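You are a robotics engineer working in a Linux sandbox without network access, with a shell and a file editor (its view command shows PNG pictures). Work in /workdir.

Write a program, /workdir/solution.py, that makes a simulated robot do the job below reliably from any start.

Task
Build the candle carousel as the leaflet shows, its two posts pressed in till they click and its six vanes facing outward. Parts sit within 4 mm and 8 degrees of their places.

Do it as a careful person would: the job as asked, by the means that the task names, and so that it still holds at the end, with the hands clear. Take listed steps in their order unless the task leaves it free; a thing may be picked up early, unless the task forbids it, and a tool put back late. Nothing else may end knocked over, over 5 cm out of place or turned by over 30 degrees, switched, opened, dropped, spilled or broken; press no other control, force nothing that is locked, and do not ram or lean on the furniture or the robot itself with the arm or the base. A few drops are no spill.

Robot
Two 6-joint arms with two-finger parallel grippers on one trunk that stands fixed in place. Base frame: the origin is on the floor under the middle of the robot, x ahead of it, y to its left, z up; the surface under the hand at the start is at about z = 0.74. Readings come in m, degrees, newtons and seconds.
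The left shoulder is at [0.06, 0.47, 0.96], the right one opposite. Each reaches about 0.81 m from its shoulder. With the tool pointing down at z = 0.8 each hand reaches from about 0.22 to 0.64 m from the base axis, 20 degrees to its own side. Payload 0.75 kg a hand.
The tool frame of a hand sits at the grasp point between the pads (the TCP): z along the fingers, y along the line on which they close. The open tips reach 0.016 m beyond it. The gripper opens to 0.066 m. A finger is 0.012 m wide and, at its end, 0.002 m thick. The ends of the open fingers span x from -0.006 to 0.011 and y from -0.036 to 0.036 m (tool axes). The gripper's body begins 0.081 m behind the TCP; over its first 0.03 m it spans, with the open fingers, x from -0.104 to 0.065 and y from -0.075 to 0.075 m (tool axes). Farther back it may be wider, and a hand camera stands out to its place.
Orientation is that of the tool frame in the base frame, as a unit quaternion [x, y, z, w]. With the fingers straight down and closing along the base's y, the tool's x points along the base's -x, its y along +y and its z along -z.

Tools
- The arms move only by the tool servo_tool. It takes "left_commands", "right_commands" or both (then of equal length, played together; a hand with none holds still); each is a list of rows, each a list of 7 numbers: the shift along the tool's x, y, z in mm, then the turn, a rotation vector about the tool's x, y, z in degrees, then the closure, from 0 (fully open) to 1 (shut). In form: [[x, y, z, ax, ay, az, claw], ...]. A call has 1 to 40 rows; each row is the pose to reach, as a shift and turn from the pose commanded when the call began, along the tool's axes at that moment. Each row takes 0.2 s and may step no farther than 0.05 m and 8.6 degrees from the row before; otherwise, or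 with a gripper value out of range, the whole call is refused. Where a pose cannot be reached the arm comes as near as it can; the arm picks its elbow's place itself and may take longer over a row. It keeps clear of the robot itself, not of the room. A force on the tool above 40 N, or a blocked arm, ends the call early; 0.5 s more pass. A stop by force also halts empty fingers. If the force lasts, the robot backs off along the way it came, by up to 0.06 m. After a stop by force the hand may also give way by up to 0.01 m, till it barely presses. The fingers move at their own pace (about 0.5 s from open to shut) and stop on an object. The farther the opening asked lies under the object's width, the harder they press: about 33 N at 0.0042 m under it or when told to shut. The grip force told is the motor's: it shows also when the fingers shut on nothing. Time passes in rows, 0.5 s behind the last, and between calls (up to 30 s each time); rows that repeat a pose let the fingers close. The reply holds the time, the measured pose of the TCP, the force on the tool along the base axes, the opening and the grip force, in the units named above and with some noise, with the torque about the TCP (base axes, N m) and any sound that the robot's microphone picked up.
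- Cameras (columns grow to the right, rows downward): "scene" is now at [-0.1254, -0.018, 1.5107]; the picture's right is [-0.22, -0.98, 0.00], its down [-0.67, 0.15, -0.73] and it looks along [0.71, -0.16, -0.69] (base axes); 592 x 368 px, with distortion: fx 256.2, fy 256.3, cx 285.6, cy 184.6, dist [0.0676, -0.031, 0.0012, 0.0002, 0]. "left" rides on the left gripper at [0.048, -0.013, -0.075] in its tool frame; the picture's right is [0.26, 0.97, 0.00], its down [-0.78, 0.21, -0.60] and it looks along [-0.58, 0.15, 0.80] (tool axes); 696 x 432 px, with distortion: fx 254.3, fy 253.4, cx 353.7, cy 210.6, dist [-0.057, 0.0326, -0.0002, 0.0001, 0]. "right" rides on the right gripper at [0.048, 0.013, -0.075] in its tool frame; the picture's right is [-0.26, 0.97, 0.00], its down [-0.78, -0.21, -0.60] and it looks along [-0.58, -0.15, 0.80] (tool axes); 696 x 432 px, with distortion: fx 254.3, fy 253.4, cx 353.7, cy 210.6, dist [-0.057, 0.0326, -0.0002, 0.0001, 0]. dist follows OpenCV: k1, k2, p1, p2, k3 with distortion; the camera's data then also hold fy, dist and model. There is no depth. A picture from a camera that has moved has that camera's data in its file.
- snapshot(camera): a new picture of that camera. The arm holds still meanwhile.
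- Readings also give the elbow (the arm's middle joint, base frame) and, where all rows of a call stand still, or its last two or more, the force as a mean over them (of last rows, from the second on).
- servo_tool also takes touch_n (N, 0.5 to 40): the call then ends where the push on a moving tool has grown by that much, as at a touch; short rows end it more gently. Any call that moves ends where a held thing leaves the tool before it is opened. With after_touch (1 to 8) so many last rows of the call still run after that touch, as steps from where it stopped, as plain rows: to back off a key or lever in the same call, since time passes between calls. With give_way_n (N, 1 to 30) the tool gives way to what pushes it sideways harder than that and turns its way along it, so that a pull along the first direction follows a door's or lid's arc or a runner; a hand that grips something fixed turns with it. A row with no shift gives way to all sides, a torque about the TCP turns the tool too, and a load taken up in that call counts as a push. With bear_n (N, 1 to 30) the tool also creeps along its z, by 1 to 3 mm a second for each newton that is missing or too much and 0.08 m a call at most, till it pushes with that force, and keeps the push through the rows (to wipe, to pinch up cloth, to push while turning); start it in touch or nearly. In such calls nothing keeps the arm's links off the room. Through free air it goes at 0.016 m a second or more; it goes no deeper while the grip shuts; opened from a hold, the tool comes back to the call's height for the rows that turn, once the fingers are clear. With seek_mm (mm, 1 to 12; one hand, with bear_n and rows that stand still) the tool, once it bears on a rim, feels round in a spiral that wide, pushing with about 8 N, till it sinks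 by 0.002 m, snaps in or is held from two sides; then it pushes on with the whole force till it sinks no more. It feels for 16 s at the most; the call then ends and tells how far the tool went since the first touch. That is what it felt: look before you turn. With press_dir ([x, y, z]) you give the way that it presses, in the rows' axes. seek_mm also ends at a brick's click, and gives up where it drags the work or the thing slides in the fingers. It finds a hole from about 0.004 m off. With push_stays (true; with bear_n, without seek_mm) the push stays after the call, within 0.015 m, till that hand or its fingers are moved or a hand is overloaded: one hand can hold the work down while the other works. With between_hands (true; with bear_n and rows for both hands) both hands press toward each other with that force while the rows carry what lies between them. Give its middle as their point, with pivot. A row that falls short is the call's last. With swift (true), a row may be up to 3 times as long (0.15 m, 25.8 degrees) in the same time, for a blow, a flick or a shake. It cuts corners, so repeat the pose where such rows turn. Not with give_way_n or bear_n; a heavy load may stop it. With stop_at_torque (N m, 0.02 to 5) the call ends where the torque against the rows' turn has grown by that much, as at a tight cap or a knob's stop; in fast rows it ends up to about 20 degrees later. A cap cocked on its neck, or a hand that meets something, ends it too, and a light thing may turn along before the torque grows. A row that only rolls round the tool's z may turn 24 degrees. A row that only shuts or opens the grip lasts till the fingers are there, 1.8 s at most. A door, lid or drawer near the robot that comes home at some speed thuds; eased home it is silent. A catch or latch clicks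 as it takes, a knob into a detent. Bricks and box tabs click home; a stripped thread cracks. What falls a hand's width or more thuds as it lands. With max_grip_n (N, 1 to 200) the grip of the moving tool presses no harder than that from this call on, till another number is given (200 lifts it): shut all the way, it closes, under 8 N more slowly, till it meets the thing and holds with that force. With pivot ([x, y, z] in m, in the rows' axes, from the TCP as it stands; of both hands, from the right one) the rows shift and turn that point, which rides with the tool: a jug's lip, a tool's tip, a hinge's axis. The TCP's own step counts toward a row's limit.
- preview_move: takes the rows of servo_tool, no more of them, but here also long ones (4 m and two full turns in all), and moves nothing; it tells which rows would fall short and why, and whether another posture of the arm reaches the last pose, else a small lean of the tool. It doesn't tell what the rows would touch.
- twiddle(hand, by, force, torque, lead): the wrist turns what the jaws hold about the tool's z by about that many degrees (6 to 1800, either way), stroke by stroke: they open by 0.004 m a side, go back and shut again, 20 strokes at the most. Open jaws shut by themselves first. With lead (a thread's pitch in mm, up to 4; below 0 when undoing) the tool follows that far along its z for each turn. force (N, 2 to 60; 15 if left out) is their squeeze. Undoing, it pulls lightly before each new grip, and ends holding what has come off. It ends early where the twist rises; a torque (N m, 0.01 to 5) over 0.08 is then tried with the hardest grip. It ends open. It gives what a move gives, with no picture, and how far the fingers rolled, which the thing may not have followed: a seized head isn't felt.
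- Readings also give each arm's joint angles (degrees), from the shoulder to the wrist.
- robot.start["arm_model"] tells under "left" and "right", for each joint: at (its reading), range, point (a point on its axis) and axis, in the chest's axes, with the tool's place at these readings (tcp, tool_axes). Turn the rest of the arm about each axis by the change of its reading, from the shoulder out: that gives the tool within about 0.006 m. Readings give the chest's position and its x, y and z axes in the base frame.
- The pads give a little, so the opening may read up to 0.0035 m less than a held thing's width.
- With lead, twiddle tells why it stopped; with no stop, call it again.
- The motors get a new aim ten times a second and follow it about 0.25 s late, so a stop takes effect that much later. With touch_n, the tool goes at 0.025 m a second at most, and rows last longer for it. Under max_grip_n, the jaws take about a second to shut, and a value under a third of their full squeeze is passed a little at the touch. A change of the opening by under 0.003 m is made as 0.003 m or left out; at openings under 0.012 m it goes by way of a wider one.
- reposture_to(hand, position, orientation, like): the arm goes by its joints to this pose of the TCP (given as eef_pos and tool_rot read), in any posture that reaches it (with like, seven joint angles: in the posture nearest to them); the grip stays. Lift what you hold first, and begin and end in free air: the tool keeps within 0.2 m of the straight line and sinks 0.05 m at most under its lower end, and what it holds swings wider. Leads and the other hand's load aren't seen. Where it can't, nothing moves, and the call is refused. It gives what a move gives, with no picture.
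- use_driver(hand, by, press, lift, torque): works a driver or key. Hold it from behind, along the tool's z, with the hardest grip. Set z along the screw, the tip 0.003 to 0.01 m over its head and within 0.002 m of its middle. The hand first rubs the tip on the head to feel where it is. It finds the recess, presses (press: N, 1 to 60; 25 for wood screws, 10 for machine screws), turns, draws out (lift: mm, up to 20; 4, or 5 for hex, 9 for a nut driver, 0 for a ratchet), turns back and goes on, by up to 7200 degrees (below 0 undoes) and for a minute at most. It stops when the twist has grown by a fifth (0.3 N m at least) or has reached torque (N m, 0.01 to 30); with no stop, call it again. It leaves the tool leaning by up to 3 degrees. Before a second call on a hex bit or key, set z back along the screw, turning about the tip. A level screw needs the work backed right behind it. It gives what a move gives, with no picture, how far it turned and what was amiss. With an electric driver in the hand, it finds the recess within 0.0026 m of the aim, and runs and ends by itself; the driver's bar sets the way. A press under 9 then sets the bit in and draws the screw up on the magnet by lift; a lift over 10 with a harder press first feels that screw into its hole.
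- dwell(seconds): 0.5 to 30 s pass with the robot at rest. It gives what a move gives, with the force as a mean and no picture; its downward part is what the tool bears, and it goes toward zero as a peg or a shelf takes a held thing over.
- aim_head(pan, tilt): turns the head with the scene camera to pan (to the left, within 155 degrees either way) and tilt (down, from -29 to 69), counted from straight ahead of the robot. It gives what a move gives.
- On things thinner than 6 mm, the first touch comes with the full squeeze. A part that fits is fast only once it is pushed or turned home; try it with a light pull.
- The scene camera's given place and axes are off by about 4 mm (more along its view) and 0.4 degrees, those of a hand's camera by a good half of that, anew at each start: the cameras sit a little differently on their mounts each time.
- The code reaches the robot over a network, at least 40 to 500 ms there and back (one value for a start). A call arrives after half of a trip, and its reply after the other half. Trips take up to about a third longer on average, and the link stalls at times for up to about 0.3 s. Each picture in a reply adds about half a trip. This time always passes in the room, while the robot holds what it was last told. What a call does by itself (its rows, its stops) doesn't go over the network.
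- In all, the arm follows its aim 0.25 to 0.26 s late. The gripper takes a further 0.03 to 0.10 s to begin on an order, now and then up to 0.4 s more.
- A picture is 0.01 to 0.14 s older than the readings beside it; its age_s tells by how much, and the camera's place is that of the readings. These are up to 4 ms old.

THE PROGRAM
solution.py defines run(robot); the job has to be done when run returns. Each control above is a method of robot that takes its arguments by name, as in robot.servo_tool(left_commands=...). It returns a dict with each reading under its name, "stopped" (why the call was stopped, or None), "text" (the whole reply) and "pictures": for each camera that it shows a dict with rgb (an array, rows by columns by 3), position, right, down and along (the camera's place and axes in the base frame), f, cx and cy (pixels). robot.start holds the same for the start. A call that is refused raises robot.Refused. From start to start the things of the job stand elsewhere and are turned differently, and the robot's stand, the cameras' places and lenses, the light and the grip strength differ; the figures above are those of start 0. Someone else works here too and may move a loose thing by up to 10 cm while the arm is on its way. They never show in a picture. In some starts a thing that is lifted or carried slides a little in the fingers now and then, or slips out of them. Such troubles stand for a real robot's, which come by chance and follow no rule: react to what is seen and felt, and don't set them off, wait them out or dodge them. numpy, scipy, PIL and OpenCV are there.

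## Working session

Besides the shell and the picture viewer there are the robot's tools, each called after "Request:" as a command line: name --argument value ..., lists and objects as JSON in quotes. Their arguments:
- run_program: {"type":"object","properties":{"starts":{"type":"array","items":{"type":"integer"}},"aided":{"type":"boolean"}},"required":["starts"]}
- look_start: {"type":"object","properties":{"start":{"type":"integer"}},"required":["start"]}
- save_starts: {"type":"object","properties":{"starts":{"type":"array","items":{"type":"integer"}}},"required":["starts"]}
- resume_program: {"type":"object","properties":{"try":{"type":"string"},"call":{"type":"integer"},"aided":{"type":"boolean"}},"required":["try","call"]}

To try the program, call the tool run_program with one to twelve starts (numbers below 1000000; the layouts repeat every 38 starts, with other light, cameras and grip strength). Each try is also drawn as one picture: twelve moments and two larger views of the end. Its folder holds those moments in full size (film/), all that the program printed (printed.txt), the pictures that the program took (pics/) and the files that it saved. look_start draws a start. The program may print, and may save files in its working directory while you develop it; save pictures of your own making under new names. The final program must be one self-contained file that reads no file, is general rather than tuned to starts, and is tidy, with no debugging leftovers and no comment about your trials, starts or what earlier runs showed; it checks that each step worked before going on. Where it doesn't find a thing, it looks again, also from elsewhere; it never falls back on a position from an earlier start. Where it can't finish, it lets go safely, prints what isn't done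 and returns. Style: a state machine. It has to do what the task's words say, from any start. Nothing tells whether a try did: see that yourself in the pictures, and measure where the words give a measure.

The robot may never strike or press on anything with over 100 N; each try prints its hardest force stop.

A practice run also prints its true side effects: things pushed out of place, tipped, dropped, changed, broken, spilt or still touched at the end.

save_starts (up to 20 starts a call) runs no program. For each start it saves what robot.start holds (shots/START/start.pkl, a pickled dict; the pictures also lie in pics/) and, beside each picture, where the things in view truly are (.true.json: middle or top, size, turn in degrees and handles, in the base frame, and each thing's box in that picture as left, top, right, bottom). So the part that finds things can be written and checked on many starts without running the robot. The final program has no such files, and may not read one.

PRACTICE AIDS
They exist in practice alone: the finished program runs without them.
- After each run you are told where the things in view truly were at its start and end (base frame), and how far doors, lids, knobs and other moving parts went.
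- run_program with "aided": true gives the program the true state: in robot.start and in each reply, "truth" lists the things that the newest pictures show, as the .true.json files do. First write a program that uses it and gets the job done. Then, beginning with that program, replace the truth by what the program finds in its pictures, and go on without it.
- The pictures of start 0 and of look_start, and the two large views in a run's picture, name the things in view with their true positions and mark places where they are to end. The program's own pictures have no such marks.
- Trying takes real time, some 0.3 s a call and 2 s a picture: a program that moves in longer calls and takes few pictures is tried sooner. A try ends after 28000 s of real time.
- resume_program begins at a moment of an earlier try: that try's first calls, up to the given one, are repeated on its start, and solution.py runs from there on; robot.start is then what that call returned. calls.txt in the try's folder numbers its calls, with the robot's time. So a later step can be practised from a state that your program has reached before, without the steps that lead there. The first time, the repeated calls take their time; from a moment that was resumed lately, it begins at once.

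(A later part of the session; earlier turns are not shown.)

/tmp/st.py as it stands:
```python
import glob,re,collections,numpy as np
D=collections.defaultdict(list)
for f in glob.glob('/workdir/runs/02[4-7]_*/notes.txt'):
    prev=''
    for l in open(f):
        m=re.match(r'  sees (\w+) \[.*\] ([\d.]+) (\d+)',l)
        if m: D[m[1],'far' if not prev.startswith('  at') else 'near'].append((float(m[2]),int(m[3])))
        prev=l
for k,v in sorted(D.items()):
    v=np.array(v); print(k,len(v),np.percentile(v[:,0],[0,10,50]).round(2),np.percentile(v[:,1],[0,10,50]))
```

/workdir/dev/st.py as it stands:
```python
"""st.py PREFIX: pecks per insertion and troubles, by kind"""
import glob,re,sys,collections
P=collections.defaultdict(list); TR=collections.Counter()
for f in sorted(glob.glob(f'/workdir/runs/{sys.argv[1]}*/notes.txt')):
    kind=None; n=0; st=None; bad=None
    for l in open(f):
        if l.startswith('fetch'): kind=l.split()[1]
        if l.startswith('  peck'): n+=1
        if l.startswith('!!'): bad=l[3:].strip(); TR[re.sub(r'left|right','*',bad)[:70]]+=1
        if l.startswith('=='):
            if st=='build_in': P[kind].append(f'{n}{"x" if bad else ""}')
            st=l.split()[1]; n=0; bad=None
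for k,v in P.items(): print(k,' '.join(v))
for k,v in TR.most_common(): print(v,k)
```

Request:
run_program --starts '[131,145,48,61,72,39,54,62,71,59]'

```text
start 131: the program ran to its end; ended at 2845 s after 1333 calls; force stops 0; side effects: none; picture: runs/032_start131/film.png
truly, at the start (base frame, m): red tealight middle [0.398, 0.133, 0.757], turned 135.0 degrees; red tealight middle [0.316, -0.044, 0.757], turned -105.0 degrees; red tealight middle [0.31, 0.307, 0.753], turned -180.0 degrees; red tealight middle [0.678, 0.199, 0.757], turned 40.0 degrees; carousel rotor middle [0.504, 0.344, 0.814], turned 164.0 degrees; little tree middle [0.58, 0.157, 0.784], turned -90.0 degrees; little tree middle [0.58, 0.107, 0.784], turned -90.0 degrees; bridge bar middle [0.59, -0.283, 0.765], turned -90.0 degrees; vane hub middle [0.495, 0.117, 0.768], turned -90.0 degrees; carousel vane middle [0.383, -0.225, 0.763], turned 149.0 degrees; carousel vane middle [0.349, -0.381, 0.759], turned 6.0 degrees; carousel vane middle [0.371, -0.338, 0.767], turned 0.0 degrees; carousel vane middle [0.511, -0.216, 0.761], turned 141.0 degrees; carousel vane middle [0.453, -0.436, 0.75], turned 169.0 degrees; carousel vane middle [0.32, -0.106, 0.761], turned 40.0 degrees; carousel post middle [0.58, 0.262, 0.817], turned -90.0 degrees
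truly, at the end (base frame, m): red tealight middle [0.436, -0.033, 0.77], turned 126.0 degrees; red tealight middle [0.432, -0.113, 0.77], turned -136.0 degrees; red tealight middle [0.553, -0.038, 0.77], turned 41.0 degrees; red tealight middle [0.549, -0.118, 0.77], turned 70.0 degrees; carousel rotor middle [0.493, -0.076, 0.833], turned -85.0 degrees; little tree middle [0.491, -0.047, 0.798], turned -134.0 degrees; little tree middle [0.495, -0.104, 0.798], turned 60.0 degrees; bridge bar middle [0.493, -0.076, 0.876], turned -93.0 degrees; vane hub middle [0.494, -0.076, 0.911], turned 87.0 degrees; carousel vane middle [0.548, -0.111, 0.909], turned -33.0 degrees; carousel vane middle [0.44, -0.04, 0.911], turned 147.0 degrees; carousel vane middle [0.498, -0.011, 0.91], turned 86.0 degrees; carousel vane middle [0.552, -0.047, 0.909], turned 27.0 degrees; carousel vane middle [0.491, -0.14, 0.91], turned -93.0 degrees; carousel vane middle [0.437, -0.105, 0.911], turned -153.0 degrees; carousel post middle [0.496, -0.004, 0.819], turned 172.0 degrees
set_down: a post did not stay where it was put
fetch: a vane escaped the fingers
The carousel is built.

start 145: the program ran to its end; ended at 2444 s after 1379 calls; force stops 0; side effects: none; picture: runs/032_start145/film.png
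truly, at the start (base frame, m): red tealight middle [0.292, 0.067, 0.757], turned 148.0 degrees; red tealight middle [0.291, 0.148, 0.757], turned 115.0 degrees; red tealight middle [0.602, 0.354, 0.753], turned 139.0 degrees; red tealight middle [0.282, 0.242, 0.757], turned 179.0 degrees; carousel rotor middle [0.386, 0.298, 0.829], turned -54.0 degrees; little tree middle [0.53, 0.207, 0.784], turned -90.0 degrees; little tree middle [0.53, 0.157, 0.784], turned -90.0 degrees; bridge bar middle [0.54, -0.233, 0.765], turned -90.0 degrees; vane hub middle [0.445, 0.167, 0.768], turned -90.0 degrees; carousel vane middle [0.471, -0.351, 0.754], turned -119.0 degrees; carousel vane middle [0.281, -0.216, 0.763], turned -58.0 degrees; carousel vane middle [0.321, -0.288, 0.767], turned 0.0 degrees; carousel vane middle [0.398, -0.174, 0.763], turned -24.0 degrees; carousel vane middle [0.262, -0.02, 0.761], turned 139.0 degrees; carousel vane middle [0.383, -0.381, 0.749], turned -24.0 degrees; carousel post middle [0.53, 0.312, 0.817], turned -90.0 degrees
truly, at the end (base frame, m): red tealight middle [0.374, 0.029, 0.77], turned 147.0 degrees; red tealight middle [0.376, -0.052, 0.77], turned 45.0 degrees; red tealight middle [0.492, -0.051, 0.77], turned 23.0 degrees; carousel rotor middle [0.432, -0.011, 0.833], turned 91.0 degrees; little tree middle [0.432, 0.018, 0.798], turned -147.0 degrees; little tree middle [0.433, -0.04, 0.798], turned 5.0 degrees; bridge bar middle [0.432, -0.011, 0.876], turned -89.0 degrees; vane hub middle [0.431, -0.012, 0.911], turned 31.0 degrees; carousel vane middle [0.486, 0.021, 0.911], turned 31.0 degrees; carousel vane middle [0.487, -0.043, 0.911], turned -29.0 degrees; carousel vane middle [0.375, -0.045, 0.909],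 turned -149.0 degrees; carousel vane middle [0.43, 0.053, 0.91], turned 91.0 degrees; carousel vane middle [0.374, 0.019, 0.909], turned 151.0 degrees; carousel vane middle [0.431, -0.076, 0.91], turned -89.0 degrees; carousel post middle [0.434, -0.083, 0.819], turned -14.0 degrees; carousel post middle [0.432, 0.061, 0.819], turned -58.0 degrees
build_in: a post does not find its way in
build_in: a hub does not find its way in
fetch: a vane escaped the fingers
inspect: a tree did not stay where it was put
inspect: a tree did not stay where it was put
The carousel is built.

start 48: the program ran to its end; ended at 2785 s after 1494 calls; force stops 0; side effects: none; picture: runs/032_start48/film.png
truly, at the start (base frame, m): red tealight middle [0.361, 0.196, 0.756], turned 130.0 degrees; red tealight middle [0.316, 0.026, 0.757], turned 136.0 degrees; red tealight middle [0.407, 0.055, 0.757], turned -48.0 degrees; red tealight middle [0.32, -0.195, 0.757], turned 18.0 degrees; carousel rotor middle [0.669, 0.152, 0.829], turned -103.0 degrees; little tree middle [0.58, 0.057, 0.784], turned -90.0 degrees; little tree middle [0.58, 0.007, 0.784], turned -90.0 degrees; bridge bar middle [0.59, -0.383, 0.765], turned -90.0 degrees; vane hub middle [0.495, 0.017, 0.768], turned -90.0 degrees; carousel vane middle [0.313, -0.291, 0.761], turned -95.0 degrees; carousel vane middle [0.342, -0.381, 0.761], turned -31.0 degrees; carousel vane middle [0.408, -0.488, 0.761], turned -29.0 degrees; carousel vane middle [0.49, -0.301, 0.758], turned 79.0 degrees; carousel vane middle [0.673, -0.436, 0.761], turned -49.0 degrees; carousel vane middle [0.428, -0.406, 0.772], turned 2.0 degrees; carousel post middle [0.58, 0.162, 0.817], turned -90.0 degrees
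truly, at the end (base frame, m): red tealight middle [0.546, -0.115, 0.77], turned -114.0 degrees; red tealight middle [0.545, -0.196, 0.77], turned 107.0 degrees; red tealight middle [0.429, -0.195, 0.77], turned -31.0 degrees; red tealight middle [0.428, -0.114, 0.77], turned 23.0 degrees; carousel rotor middle [0.487, -0.154, 0.833], turned -88.0 degrees; little tree middle [0.488, -0.184, 0.798], turned 30.0 degrees; little tree middle [0.486, -0.126, 0.798], turned -163.0 degrees; bridge bar middle [0.486, -0.155, 0.876], turned -90.0 degrees; vane hub middle [0.487, -0.154, 0.911], turned 89.0 degrees; carousel vane middle [0.431, -0.185, 0.91], turned -151.0 degrees; carousel vane middle [0.542, -0.187, 0.91], turned -31.0 degrees; carousel vane middle [0.486, -0.218, 0.911], turned -91.0 degrees; carousel vane middle [0.543, -0.122, 0.909], turned 29.0 degrees; carousel vane middle [0.432, -0.121, 0.91], turned 149.0 degrees; carousel vane middle [0.488, -0.089, 0.909], turned 89.0 degrees; carousel post middle [0.486, -0.227, 0.819], turned -140.0 degrees
build_in: a tealight does not find its way in
build_in: something is in the left hand's way
build_in: the left arm was stopped: out of reach
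build_in: the right arm was stopped: out of reach
build_in: the place for a vane has moved
deliver: the fingers missed a vane
The carousel is built.

start 61: the program ran to its end; ended at 2650 s after 1624 calls; force stops 0; side effects: none; picture: runs/032_start61/film.png
truly, at the start (base frame, m): red tealight middle [0.302, 0.035, 0.757], turned -162.0 degrees; red tealight middle [0.31, -0.132, 0.757], turned -85.0 degrees; red tealight middle [0.334, -0.066, 0.757], turned -58.0 degrees; red tealight middle [0.383, 0.038, 0.757], turned 159.0 degrees; carousel rotor middle [0.484, 0.176, 0.829], turned -35.0 degrees; little tree middle [0.58, 0.057, 0.784], turned -90.0 degrees; little tree middle [0.58, 0.007, 0.784], turned -90.0 degrees; bridge bar middle [0.59, -0.383, 0.765], turned -90.0 degrees; vane hub middle [0.495, 0.017, 0.768], turned -90.0 degrees; carousel vane middle [0.346, -0.518, 0.754], turned -56.0 degrees; carousel vane middle [0.371, -0.373, 0.767], turned 0.0 degrees; carousel vane middle [0.31, -0.347, 0.761], turned -91.0 degrees; carousel vane middle [0.488, -0.31, 0.771], turned 167.0 degrees; carousel vane middle [0.315, -0.249, 0.759], turned -104.0 degrees; carousel vane middle [0.49, -0.504, 0.754], turned 29.0 degrees; carousel post middle [0.58, 0.162, 0.817], turned -90.0 degrees
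truly, at the end (base frame, m): red tealight middle [0.43, -0.11, 0.77], turned 168.0 degrees; red tealight middle [0.429, -0.191, 0.77], turned -100.0 degrees; red tealight middle [0.544, -0.194, 0.77], turned 24.0 degrees; red tealight middle [0.547, -0.112, 0.77], turned 145.0 degrees; carousel rotor middle [0.488, -0.152, 0.833], turned 91.0 degrees; little tree middle [0.488, -0.181, 0.798], turned 29.0 degrees; little tree middle [0.487, -0.124, 0.798], turned -97.0 degrees; bridge bar middle [0.488, -0.152, 0.876], turned -91.0 degrees; vane hub middle [0.489, -0.152, 0.911], turned 30.0 degrees; carousel vane middle [0.545, -0.185, 0.909], turned -30.0 degrees; carousel vane middle [0.433, -0.12, 0.911], turned 150.0 degrees; carousel vane middle [0.545, -0.12, 0.909], turned 30.0 degrees; carousel vane middle [0.433, -0.184, 0.911], turned -150.0 degrees; carousel vane middle [0.489, -0.088, 0.91], turned 90.0 degrees; carousel vane middle [0.489, -0.217, 0.91], turned -90.0 degrees; carousel post middle [0.489, -0.08, 0.819], turned -58.0 degrees
build_in: a tealight sticks on its way in
build_in: a tree does not sit in its place
build_in: something is in the right hand's way
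build_in: a bridge cannot be made out in the fingers
build_in: a bridge cannot be made out in the fingers
deliver: the fingers missed a bridge
deliver: a bridge cannot be made out in the fingers
examine: a bridge had to be left on the mat
build_in: a bridge does not find its way in
build_in: a bridge does not find its way in
The carousel is built.

start 72: the program ran to its end; ended at 1737 s after 1029 calls; force stops 0; side effects: none; picture: runs/032_start72/film.png
truly, at the start (base frame, m): red tealight middle [0.444, 0.092, 0.757], turned -68.0 degrees; red tealight middle [0.306, 0.227, 0.757], turned 174.0 degrees; red tealight middle [0.375, 0.073, 0.757], turned -88.0 degrees; red tealight middle [0.302, -0.201, 0.757], turned -176.0 degrees; carousel rotor middle [0.479, 0.237, 0.829], turned -23.0 degrees; little tree middle [0.58, 0.107, 0.784], turned -90.0 degrees; little tree middle [0.58, 0.057, 0.784], turned -90.0 degrees; bridge bar middle [0.59, -0.333, 0.765], turned -90.0 degrees; vane hub middle [0.676, 0.193, 0.768], turned -50.0 degrees; carousel vane middle [0.353, -0.31, 0.764], turned 135.0 degrees; carousel vane middle [0.511, -0.458, 0.755], turned 41.0 degrees; carousel vane middle [0.357, -0.449, 0.756], turned -125.0 degrees; carousel vane middle [0.524, -0.253, 0.761], turned -41.0 degrees; carousel vane middle [0.482, -0.388, 0.772], turned 172.0 degrees; carousel vane middle [0.421, -0.455, 0.755], turned 80.0 degrees; carousel post middle [0.58, 0.212, 0.817], turned -90.0 degrees
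truly, at the end (base frame, m): red tealight middle [0.54, -0.148, 0.77], turned 140.0 degrees; red tealight middle [0.424, -0.067, 0.77], turned -102.0 degrees; red tealight middle [0.424, -0.148, 0.77], turned 169.0 degrees; carousel rotor middle [0.481, -0.108, 0.833], turned -85.0 degrees; little tree middle [0.479, -0.079, 0.798], turned -99.0 degrees; little tree middle [0.484, -0.137, 0.798], turned -35.0 degrees; bridge bar middle [0.482, -0.108, 0.876], turned -90.0 degrees; vane hub middle [0.481, -0.11, 0.911], turned -13.0 degrees; carousel vane middle [0.499, -0.171, 0.909], turned -73.0 degrees; carousel vane middle [0.507, -0.458, 0.755], turned 37.0 degrees; carousel vane middle [0.436, -0.156, 0.907], turned -133.0 degrees; carousel vane middle [0.462, -0.048, 0.911], turned 107.0 degrees; carousel vane middle [0.484, -0.388, 0.772], turned 173.0 degrees; carousel vane middle [0.421, -0.456, 0.755], turned 80.0 degrees; carousel post middle [0.482, -0.18, 0.819], turned -148.0 degrees; carousel post middle [0.482, -0.036, 0.819], turned -151.0 degrees
build_in: a tree does not sit in its place
fetch: a tree cannot be made out in the fingers
build_in: the left arm is at the end of its reach
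fetch: the left arm was stopped: out of reach
mend: the left arm was stopped: out of reach
mend: the left arm was stopped: out of reach
mend: the left arm was stopped: out of reach
mend: the left arm was stopped: out of reach
mend: the left arm was stopped: out of reach
mend: the left arm was stopped: out of reach
mend: the left arm was stopped: out of reach
mend: the left arm was stopped: out of reach
mend: the left arm was stopped: out of reach

start 39: the program ran to its end; ended at 2579 s after 1329 calls; force stops 0; side effects: none; picture: runs/032_start39/film.png
truly, at the start (base frame, m): red tealight middle [0.48, 0.177, 0.757], turned 83.0 degrees; red tealight middle [0.335, 0.319, 0.757], turned 109.0 degrees; red tealight middle [0.498, 0.362, 0.748], turned -93.0 degrees; red tealight middle [0.408, 0.168, 0.757], turned 31.0 degrees; carousel rotor middle [0.417, 0.259, 0.829], turned 91.0 degrees; little tree middle [0.58, 0.207, 0.784], turned -90.0 degrees; little tree middle [0.58, 0.157, 0.784], turned -90.0 degrees; bridge bar middle [0.59, -0.233, 0.765], turned -90.0 degrees; vane hub middle [0.684, 0.276, 0.768], turned -57.0 degrees; carousel vane middle [0.425, -0.215, 0.771], turned 6.0 degrees; carousel vane middle [0.332, -0.251, 0.76], turned -163.0 degrees; carousel vane middle [0.365, -0.049, 0.761], turned -91.0 degrees; carousel vane middle [0.491, -0.405, 0.754], turned -144.0 degrees; carousel vane middle [0.313, -0.009, 0.761], turned -95.0 degrees; carousel vane middle [0.298, -0.352, 0.762], turned 155.0 degrees; carousel post middle [0.58, 0.312, 0.817], turned -90.0 degrees
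truly, at the end (base frame, m): red tealight middle [0.416, -0.048, 0.77], turned 1.0 degrees; red tealight middle [0.42, 0.032, 0.77], turned 45.0 degrees; red tealight middle [0.536, 0.026, 0.77], turned -81.0 degrees; red tealight middle [0.533, -0.056, 0.77], turned -83.0 degrees; carousel rotor middle [0.477, -0.011, 0.833], turned 89.0 degrees; little tree middle [0.476, -0.04, 0.798], turned 7.0 degrees; little tree middle [0.478, 0.018, 0.798], turned -149.0 degrees; bridge bar middle [0.476, -0.011, 0.876], turned -93.0 degrees; vane hub middle [0.476, -0.009, 0.911], turned -94.0 degrees; carousel vane middle [0.472, -0.074, 0.911], turned -94.0 degrees; carousel vane middle [0.53, -0.045, 0.911], turned -34.0 degrees; carousel vane middle [0.423, 0.026, 0.909], turned 146.0 degrees; carousel vane middle [0.48, 0.055, 0.909], turned 86.0 degrees; carousel vane middle [0.534, 0.019, 0.91], turned 26.0 degrees; carousel vane middle [0.419, -0.038, 0.91], turned -154.0 degrees; carousel post middle [0.48, 0.06, 0.819], turned -122.0 degrees
build_in: the left arm was stopped: stopped in row 7 (left hand): the held thing left the tool; the commanded pose is now the measured one
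mend: a tealight slipped from the fingers
build_in: a tealight sticks on its way in
fetch: a vane is not where it was
inspect: a tree did not stay where it was put
The carousel is built.

start 54: the program ran to its end; ended at 2597 s after 1388 calls; force stops 0; side effects: none; picture: runs/032_start54/film.png
truly, at the start (base frame, m): red tealight middle [0.315, 0.409, 0.753], turned -55.0 degrees; red tealight middle [0.335, 0.247, 0.757], turned -90.0 degrees; red tealight middle [0.505, 0.265, 0.757], turned 17.0 degrees; red tealight middle [0.684, 0.31, 0.757], turned -90.0 degrees; carousel rotor middle [0.491, 0.38, 0.829], turned -112.0 degrees; little tree middle [0.58, 0.257, 0.784], turned -90.0 degrees; little tree middle [0.58, 0.207, 0.784], turned -90.0 degrees; bridge bar middle [0.59, -0.183, 0.765], turned -90.0 degrees; vane hub middle [0.418, 0.25, 0.768], turned -83.0 degrees; carousel vane middle [0.659, -0.22, 0.761], turned 11.0 degrees; carousel vane middle [0.371, -0.173, 0.767], turned 0.0 degrees; carousel vane middle [0.334, -0.326, 0.756], turned -96.0 degrees; carousel vane middle [0.486, -0.108, 0.767], turned 0.0 degrees; carousel vane middle [0.467, -0.194, 0.765], turned 154.0 degrees; carousel vane middle [0.456, -0.331, 0.754], turned 180.0 degrees; carousel post middle [0.58, 0.362, 0.817], turned -90.0 degrees
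truly, at the end (base frame, m): red tealight middle [0.535, 0.076, 0.77], turned 150.0 degrees; red tealight middle [0.419, 0.074, 0.77], turned -91.0 degrees; red tealight middle [0.421, -0.007, 0.77], turned 57.0 degrees; red tealight middle [0.537, -0.005, 0.77], turned -75.0 degrees; carousel rotor middle [0.478, 0.034, 0.833], turned 92.0 degrees; little tree middle [0.479, 0.006, 0.798], turned 42.0 degrees; little tree middle [0.477, 0.064, 0.798], turned -160.0 degrees; bridge bar middle [0.478, 0.034, 0.876], turned -89.0 degrees; vane hub middle [0.479, 0.033, 0.911], turned -88.0 degrees; carousel vane middle [0.423, 0.064, 0.911], turned 152.0 degrees; carousel vane middle [0.425, -0.001, 0.91], turned -148.0 degrees; carousel vane middle [0.534, 0.067, 0.91], turned 32.0 degrees; carousel vane middle [0.481, -0.031, 0.909], turned -88.0 degrees; carousel vane middle [0.536, 0.003, 0.909], turned -28.0 degrees; carousel vane middle [0.477, 0.097, 0.911], turned 92.0 degrees; carousel post middle [0.476, 0.107, 0.819], turned -122.0 degrees
click: a post did not click
build_in: something is in the right hand's way
build_in: a bridge does not find its way in
build_in: a bridge does not find its way in
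build_in: something is in the right hand's way
fetch: a vane is not where it was
The carousel is built.

start 62: the program ran to its end; ended at 1937 s after 1052 calls; force stops 0; side effects: none; picture: runs/032_start62/film.png
truly, at the start (base frame, m): red tealight middle [0.3, 0.069, 0.757], turned -63.0 degrees; red tealight middle [0.311, -0.046, 0.757], turned 91.0 degrees; red tealight middle [0.386, 0.308, 0.757], turned -82.0 degrees; red tealight middle [0.394, 0.385, 0.757], turned -106.0 degrees; carousel rotor middle [0.488, 0.438, 0.814], turned -76.0 degrees; little tree middle [0.58, 0.257, 0.784], turned -90.0 degrees; little tree middle [0.58, 0.207, 0.784], turned -90.0 degrees; bridge bar middle [0.59, -0.183, 0.765], turned -90.0 degrees; vane hub middle [0.454, 0.217, 0.768], turned 4.0 degrees; carousel vane middle [0.393, -0.117, 0.761], turned 141.0 degrees; carousel vane middle [0.514, -0.321, 0.756], turned -118.0 degrees; carousel vane middle [0.34, -0.28, 0.761], turned -5.0 degrees; carousel vane middle [0.409, -0.329, 0.75], turned 140.0 degrees; carousel vane middle [0.53, -0.086, 0.761], turned -23.0 degrees; carousel vane middle [0.387, -0.221, 0.759], turned 121.0 degrees; carousel post middle [0.58, 0.362, 0.817], turned -90.0 degrees
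truly, at the end (base frame, m): red tealight middle [0.54, 0.086, 0.77], turned -77.0 degrees; red tealight middle [0.424, 0.003, 0.77], turned 81.0 degrees; red tealight middle [0.424, 0.084, 0.77], turned -98.0 degrees; red tealight middle [0.541, 0.005, 0.77], turned -38.0 degrees; carousel rotor middle [0.482, 0.044, 0.833], turned 90.0 degrees; little tree middle [0.482, 0.016, 0.798], turned 4.0 degrees; little tree middle [0.482, 0.074, 0.798], turned -161.0 degrees; bridge bar middle [0.482, 0.045, 0.876], turned -89.0 degrees; vane hub middle [0.482, 0.044, 0.911], turned 30.0 degrees; carousel vane middle [0.537, 0.076, 0.91], turned 30.0 degrees; carousel vane middle [0.481, 0.108, 0.911], turned 90.0 degrees; carousel vane middle [0.426, 0.011, 0.91], turned -150.0 degrees; carousel vane middle [0.538, 0.012, 0.909], turned -29.0 degrees; carousel vane middle [0.426, 0.075, 0.911], turned 150.0 degrees; carousel vane middle [0.482, -0.021, 0.909], turned -90.0 degrees; carousel post middle [0.481, 0.117, 0.819], turned -119.0 degrees
The carousel is built.

start 71: the program ran to its end; ended at 2201 s after 1237 calls; force stops 0; side effects: none; picture: runs/032_start71/film.png
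truly, at the start (base frame, m): red tealight middle [0.298, 0.137, 0.757], turned -177.0 degrees; red tealight middle [0.31, -0.06, 0.757], turned 166.0 degrees; red tealight middle [0.39, 0.326, 0.757], turned 153.0 degrees; red tealight middle [0.325, 0.345, 0.757], turned -3.0 degrees; carousel rotor middle [0.475, 0.332, 0.829], turned -90.0 degrees; little tree middle [0.58, 0.257, 0.784], turned -90.0 degrees; little tree middle [0.58, 0.207, 0.784], turned -90.0 degrees; bridge bar middle [0.59, -0.183, 0.765], turned -90.0 degrees; vane hub middle [0.495, 0.217, 0.768], turned -90.0 degrees; carousel vane middle [0.327, 0.096, 0.761], turned -10.0 degrees; carousel vane middle [0.403, -0.23, 0.761], turned -104.0 degrees; carousel vane middle [0.547, -0.332, 0.75], turned -15.0 degrees; carousel vane middle [0.395, -0.326, 0.759], turned -155.0 degrees; carousel vane middle [0.327, -0.142, 0.764], turned -19.0 degrees; carousel vane middle [0.53, -0.195, 0.761], turned -136.0 degrees; carousel post middle [0.58, 0.362, 0.817], turned -90.0 degrees
truly, at the end (base frame, m): red tealight middle [0.546, 0.085, 0.77], turned -156.0 degrees; red tealight middle [0.429, 0.004, 0.77], turned -176.0 degrees; red tealight middle [0.545, 0.002, 0.77], turned 29.0 degrees; red tealight middle [0.43, 0.087, 0.77], turned -23.0 degrees; carousel rotor middle [0.488, 0.045, 0.833], turned 89.0 degrees; little tree middle [0.489, 0.074, 0.798], turned 174.0 degrees; little tree middle [0.487, 0.016, 0.798], turned -7.0 degrees; bridge bar middle [0.488, 0.045, 0.876], turned -91.0 degrees; vane hub middle [0.49, 0.046, 0.911], turned -149.0 degrees; carousel vane middle [0.435, 0.012, 0.912], turned -149.0 degrees; carousel vane middle [0.544, 0.079, 0.908], turned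 31.0 degrees; carousel vane middle [0.491, -0.018, 0.911], turned -89.0 degrees; carousel vane middle [0.433, 0.076, 0.91], turned 152.0 degrees; carousel vane middle [0.546, 0.015, 0.91], turned -29.0 degrees; carousel vane middle [0.488, 0.11, 0.909], turned 91.0 degrees; carousel post middle [0.486, -0.027, 0.819], turned 134.0 degrees
build_in: the left arm is at the end of its reach
build_in: something is in the right hand's way
build_in: a vane does not find its way in
The carousel is built.

start 59: the program ran to its end; ended at 2601 s after 1357 calls; force stops 1, the hardest at 40 N; side effects: none; picture: runs/032_start59/film.png
truly, at the start (base frame, m): red tealight middle [0.324, -0.006, 0.757], turned -66.0 degrees; red tealight middle [0.331, 0.06, 0.757], turned 124.0 degrees; red tealight middle [0.488, 0.303, 0.754], turned 166.0 degrees; red tealight middle [0.315, 0.289, 0.757], turned 67.0 degrees; carousel rotor middle [0.664, 0.272, 0.829], turned -94.0 degrees; little tree middle [0.58, 0.157, 0.784], turned -90.0 degrees; little tree middle [0.58, 0.107, 0.784], turned -90.0 degrees; bridge bar middle [0.59, -0.283, 0.765], turned -90.0 degrees; vane hub middle [0.438, 0.126, 0.768], turned -124.0 degrees; carousel vane middle [0.398, -0.246, 0.761], turned 81.0 degrees; carousel vane middle [0.336, -0.446, 0.75], turned -50.0 degrees; carousel vane middle [0.411, -0.398, 0.758], turned -107.0 degrees; carousel vane middle [0.491, -0.23, 0.761], turned -91.0 degrees; carousel vane middle [0.32, -0.062, 0.761], turned 11.0 degrees; carousel vane middle [0.489, -0.403, 0.755], turned -159.0 degrees; carousel post middle [0.58, 0.262, 0.817], turned -90.0 degrees
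truly, at the end (base frame, m): red tealight middle [0.422, -0.096, 0.77], turned -86.0 degrees; red tealight middle [0.426, -0.015, 0.77], turned 109.0 degrees; red tealight middle [0.542, -0.022, 0.77], turned 47.0 degrees; red tealight middle [0.538, -0.102, 0.77], turned 1.0 degrees; carousel rotor middle [0.483, -0.058, 0.833], turned -96.0 degrees; little tree middle [0.479, -0.087, 0.798], turned -12.0 degrees; little tree middle [0.485, -0.03, 0.798], turned -118.0 degrees; bridge bar middle [0.482, -0.058, 0.876], turned -93.0 degrees; vane hub middle [0.484, -0.057, 0.911], turned -153.0 degrees; carousel vane middle [0.487, 0.007, 0.909], turned 87.0 degrees; carousel vane middle [0.537, -0.092, 0.91], turned -33.0 degrees; carousel vane middle [0.43, -0.022, 0.91], turned 147.0 degrees; carousel vane middle [0.541, -0.028, 0.909], turned 27.0 degrees; carousel vane middle [0.426, -0.086, 0.911], turned -153.0 degrees; carousel vane middle [0.48, -0.121, 0.911], turned -93.0 degrees; carousel post middle [0.486, 0.013, 0.819], turned -91.0 degrees
click: a post did not click
click: the right arm was stopped: stopped in row 4 (right hand): the force on the tool passed its limit at 40 N (the readings are from after the stop); the commanded pose is now the measured one
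fetch: a vane escaped the fingers
deliver: the fingers missed a vane
deliver: the fingers missed a vane
deliver: the fingers missed a vane
deliver: the fingers missed a vane
inspect: a tree did not stay where it was put
The carousel is built.
```

```bash
cd /workdir; python dev/st.py 032 | cut -c1-300; grep -H "^inspected" runs/032*/notes.txt | sed 's/runs.032_start//;s/.notes.txt:inspected//;s/np.float64//g' | cut -c1-200; python dev/nv.py 032_start72 960 1040 -v | cut -c1-260 | tail -50
```

```text
tealight 2 2 19 3 3 3 2 11 2 0x 6x 11 11 6 2 3 20x 2 3 5 6 5 6 3 3 3 3 8 8x 5 12 3 3 3 5 3 2 3 17x 3 3 4 2 5 2
post 4 3 18x 5 2 2 5 6 9 3 3 5 14 3 2 9 8 3 3 5 2
rotor 3 3 3 3 2 3 2 3 2 2
tree 3 3 18 3 11 3 6x 8 2 6 10 17 3 3 3x 2 6 6 4 3 2 5x 5
bridge 16 9 10 8 8x 14x 12x 12 10 18x 0x 0x 16x 13x 6 9 6x 9 9
hub 2 14x 2 3 3 3 3 2 2 2 3
vane 4 5 2 2 8 2 3 3 2 2 10 4 3 3 2 7 9 5 3 3 0x 4x 0x 9 3 3 5 2x 2 3 2 5 7 3 3 3 2 3 6 3 3 2 3 3 6 2 2 6 2 5 2 3 3 3 7 16x 7 2 11 2 13x 2 12
9 The carousel is built.
9 mend: the * arm was stopped: out of reach
5 build_in: something is in the * hand's way
5 deliver: the fingers missed a vane
4 inspect: a tree did not stay where it was put
4 build_in: a bridge does not find its way in
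3 fetch: a vane escaped the fingers
2 build_in: a tealight sticks on its way in
2 fetch: a vane is not where it was
2 build_in: the * arm was stopped: out of reach
2 click: a post did not click
2 build_in: a tree does not sit in its place
2 build_in: a bridge cannot be made out in the fingers
2 build_in: the * arm is at the end of its reach
1 set_down: a post did not stay where it was put
1 build_in: a post does not find its way in
1 build_in: a hub does not find its way in
1 build_in: the * arm was stopped: stopped in row 7 (* hand): the held t
1 mend: a tealight slipped from the fingers
1 build_in: a tealight does not find its way in
1 build_in: the place for a vane has moved
1 click: the * arm was stopped: stopped in row 4 (* hand): the force on 
1 deliver: the fingers missed a bridge
1 deliver: a bridge cannot be made out in the fingers
1 examine: a bridge had to be * on the mat
1 build_in: a vane does not find its way in
1 fetch: a tree cannot be made out in the fingers
1 fetch: the * arm was stopped: out of reach
131 [('base', [12.1, -17.3, 0.2], (-2.7)), ('rotor', [12.2, -17.4, 3.7], (-48.6)), ('hub', [12.9, -18.7, 143.2], (139.9))]
131 [('base', [12.2, -17.3, 0.1], (-2.6)), ('rotor', [12.2, -17.5, 3.6], (-84.3)), ('hub', [11.5, -19.4, 143.4], (123.0))]
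131 [('base', [12.2, -17.4, 0.2], (-2.7)), ('rotor', [12.4, -17.5, 3.8], (-84.6)), ('hub', [13.2, -18.0, 143.4], (122.7))]
131 [('base', [12.1, -17.5, 0.2], (-2.6)), ('rotor', [12.3, -17.4, 3.8], (-84.5)), ('hub', [13.4, -16.7, 143.2], (146.9))]
131 [('base', [12.1, -17.5, 0.2], (-2.6)), ('rotor', [12.1, -17.3, 3.3], (-93.7)), ('hub', [14.0, -17.4, 143.1], (146.8))]
145 [('base', [2.7, -3.2, 0.1], (0.8)), ('rotor', [2.7, -3.2, 3.4], (106.0)), ('hub', [1.1, -4.0, 142.9], (27.1))]
145 [('base', [2.7, -3.0, 0.1], (0.9)), ('rotor', [2.8, -2.9, 3.5], (89.4)), ('hub', [2.8, -2.7, 143.2], (26.6))]
145 [('base', [2.7, -2.9, 0.1], (0.7)), ('rotor', [2.7, -2.9, 3.5], (96.7)), ('hub', [0.6, -3.5, 143.0], (31.0))]
39 [('base', [-4.0, -3.0, -0.1], (-2.8)), ('rotor', [-3.8, -3.0, 3.4], (-92.1)), ('hub', [-4.7, -4.1, 143.1], (-26.5))]
39 [('base', [-3.9, -3.8, 0.2], (-3.0)), ('rotor', [-3.9, -3.7, 3.5], (-80.0)), ('hub', [-4.7, -2.0, 143.3], (-33.8))]
39 [('base', [-4.1, -3.0, 0.0], (-3.0)), ('rotor', [-3.7, -2.9, 3.5], (-91.4)), ('hub', [-4.1, -1.3, 143.2], (-33.8))]
48 [('base', [6.3, 2.7, -0.0], (-0.4)), ('rotor', [6.5, 2.9, 3.5], (119.0)), ('hub', [7.7, 2.4, 143.1], (154.6))]
48 [('base', [6.1, 2.8, 0.1], (-0.6)), ('rotor', [6.4, 3.0, 3.7], (93.4)), ('hub', [7.6, 3.8, 143.2], (133.4))]
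48 [('base', [6.3, 2.7, -0.0], (-0.5)), ('rotor', [6.6, 2.9, 3.6], (92.0)), ('hub', [7.6, 3.8, 143.3], (132.9))]
48 [('base', [6.1, 3.2, 0.2], (-0.7)), ('rotor', [6.1, 3.2, 3.5], (106.3)), ('hub', [5.9, 4.4, 143.0], (149.7))]
48 [('base', [6.1, 2.8, 0.1], (-0.6)), ('rotor', [6.4, 2.9, 3.7], (91.8)), ('hub', [6.8, 4.4, 143.2], (149.3))]
54 [('base', [-2.4, -6.7, 0.1], (1.2)), ('rotor', [-2.3, -6.7, 3.6], (-90.6)), ('hub', [-0.9, -7.7, 143.1], (-46.8))]
54 [('base', [-2.3, -6.8, 0.0], (1.2)), ('rotor', [-2.2, -6.7, 3.6], (-87.9)), ('hub', [-0.6, -8.3, 143.2], (-28.2))]
59 [('base', [2.2, -0.8, 0.2], (-3.0)), ('rotor', [2.2, -0.7, 3.7], (83.4)), ('hub', [3.3, 0.6, 143.1], (167.8))]
59 [('base', [2.1, -0.5, 0.3], (-3.0)), ('rotor', [2.0, -0.4, 3.7], (83.8)), ('hub', [3.4, 1.1, 143.3], (147.0))]
61 [('base', [7.0, 5.4, 0.4], (-1.2)), ('rotor', [7.1, 5.2, 3.8], (90.5)), ('hub', [8.6, 5.5, 143.2], (89.8))]
62 [('base', [2.4, 2.8, 0.3], (0.6)), ('rotor', [2.4, 2.8, 3.7], (-91.0)), ('hub', [3.6, 1.2, 143.2], (25.2))]
62 [('base', [2.3, 2.7, 0.3], (0.7)), ('rotor', [2.2, 2.9, 3.6], (-91.0)), ('hub', [1.8, 1.9, 143.2], (30.5))]
71 [('base', [7.4, 3.2, 0.1], (-1.0)), ('rotor', [7.5, 3.0, 3.4], (87.6)), ('hub', [9.1, 3.5, 143.2], (-28.3))]

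#1019 fetch:
fetch vane right 5.4 [20.1 -381.8 -5.8] [0 -2 29.4] [0 0.6 -0.8] [0.4 -0.3 -0.8]
 [1020] servo_tool: left hand out of reach, approached as far as the arm can: row 4 (row 4: the arm would meet the other arm; short by 0 m and 0 degrees)
!! fetch: the left arm was stopped: out of reach
#1020 mend:
 [1021] servo_tool: left hand out of reach, approached as far as the arm can: row 1 (row 1: the arm would meet the other arm; short by 0 m and 1 degrees)
!! mend: the left arm was stopped: out of reach
#1021 mend:
 [1022] servo_tool: left hand out of reach, approached as far as the arm can: row 1 (row 1: the arm would meet the other arm; short by 0 m and 1 degrees)
!! mend: the left arm was stopped: out of reach
#1022 mend:
 [1023] servo_tool: left hand out of reach, approached as far as the arm can: row 1 (row 1: the arm would meet the other arm; short by 0 m and 1 degrees)
!! mend: the left arm was stopped: out of reach
#1023 mend:
 [1024] servo_tool: left hand out of reach, approached as far as the arm can: row 1 (row 1: the arm would meet the other arm; short by 0 m and 1 degrees)
!! mend: the left arm was stopped: out of reach
#1024 mend:
 [1025] servo_tool: left hand out of reach, approached as far as the arm can: row 1 (row 1: the arm would meet the other arm; short by 0 m and 1 degrees)
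!! mend: the left arm was stopped: out of reach
#1025 mend:
 [1026] servo_tool: left hand out of reach, approached as far as the arm can: row 1 (row 1: the arm would meet the other arm; short by 0 m and 1 degrees)
!! mend: the left arm was stopped: out of reach
#1026 mend:
 [1027] servo_tool: left hand out of reach, approached as far as the arm can: row 1 (row 1: the arm would meet the other arm; short by 0 m and 1 degrees)
!! mend: the left arm was stopped: out of reach
#1027 mend:
 [1028] servo_tool: left hand out of reach, approached as far as the arm can: row 1 (row 1: the arm would meet the other arm; short by 0 m and 1 degrees)
!! mend: the left arm was stopped: out of reach
#1028 mend:
 [1029] servo_tool: left hand out of reach, approached as far as the arm can: row 1 (row 1: the arm would meet the other arm; short by 0 m and 1 degrees)
!! mend: the left arm was stopped: out of reach
#1029 mend:
peak MB 347
```

```bash
cd /workdir; wc -l src/*; ls; ls tries 2>/dev/null | tail -15
```

```text
    95 src/a_geom.py
   152 src/b_shape.py
   170 src/c_models.py
   219 src/d_view.py
   181 src/dd_find.py
   250 src/e_arm.py
   215 src/f_plan.py
   326 src/g_shop.py
   450 src/h_hands.py
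   520 src/i_job.py
  2578 total
dev
dump.py
dump2.py
pics
runs
shots
solution.py
src
src_027
src_029
src_031
src_032
start0
```

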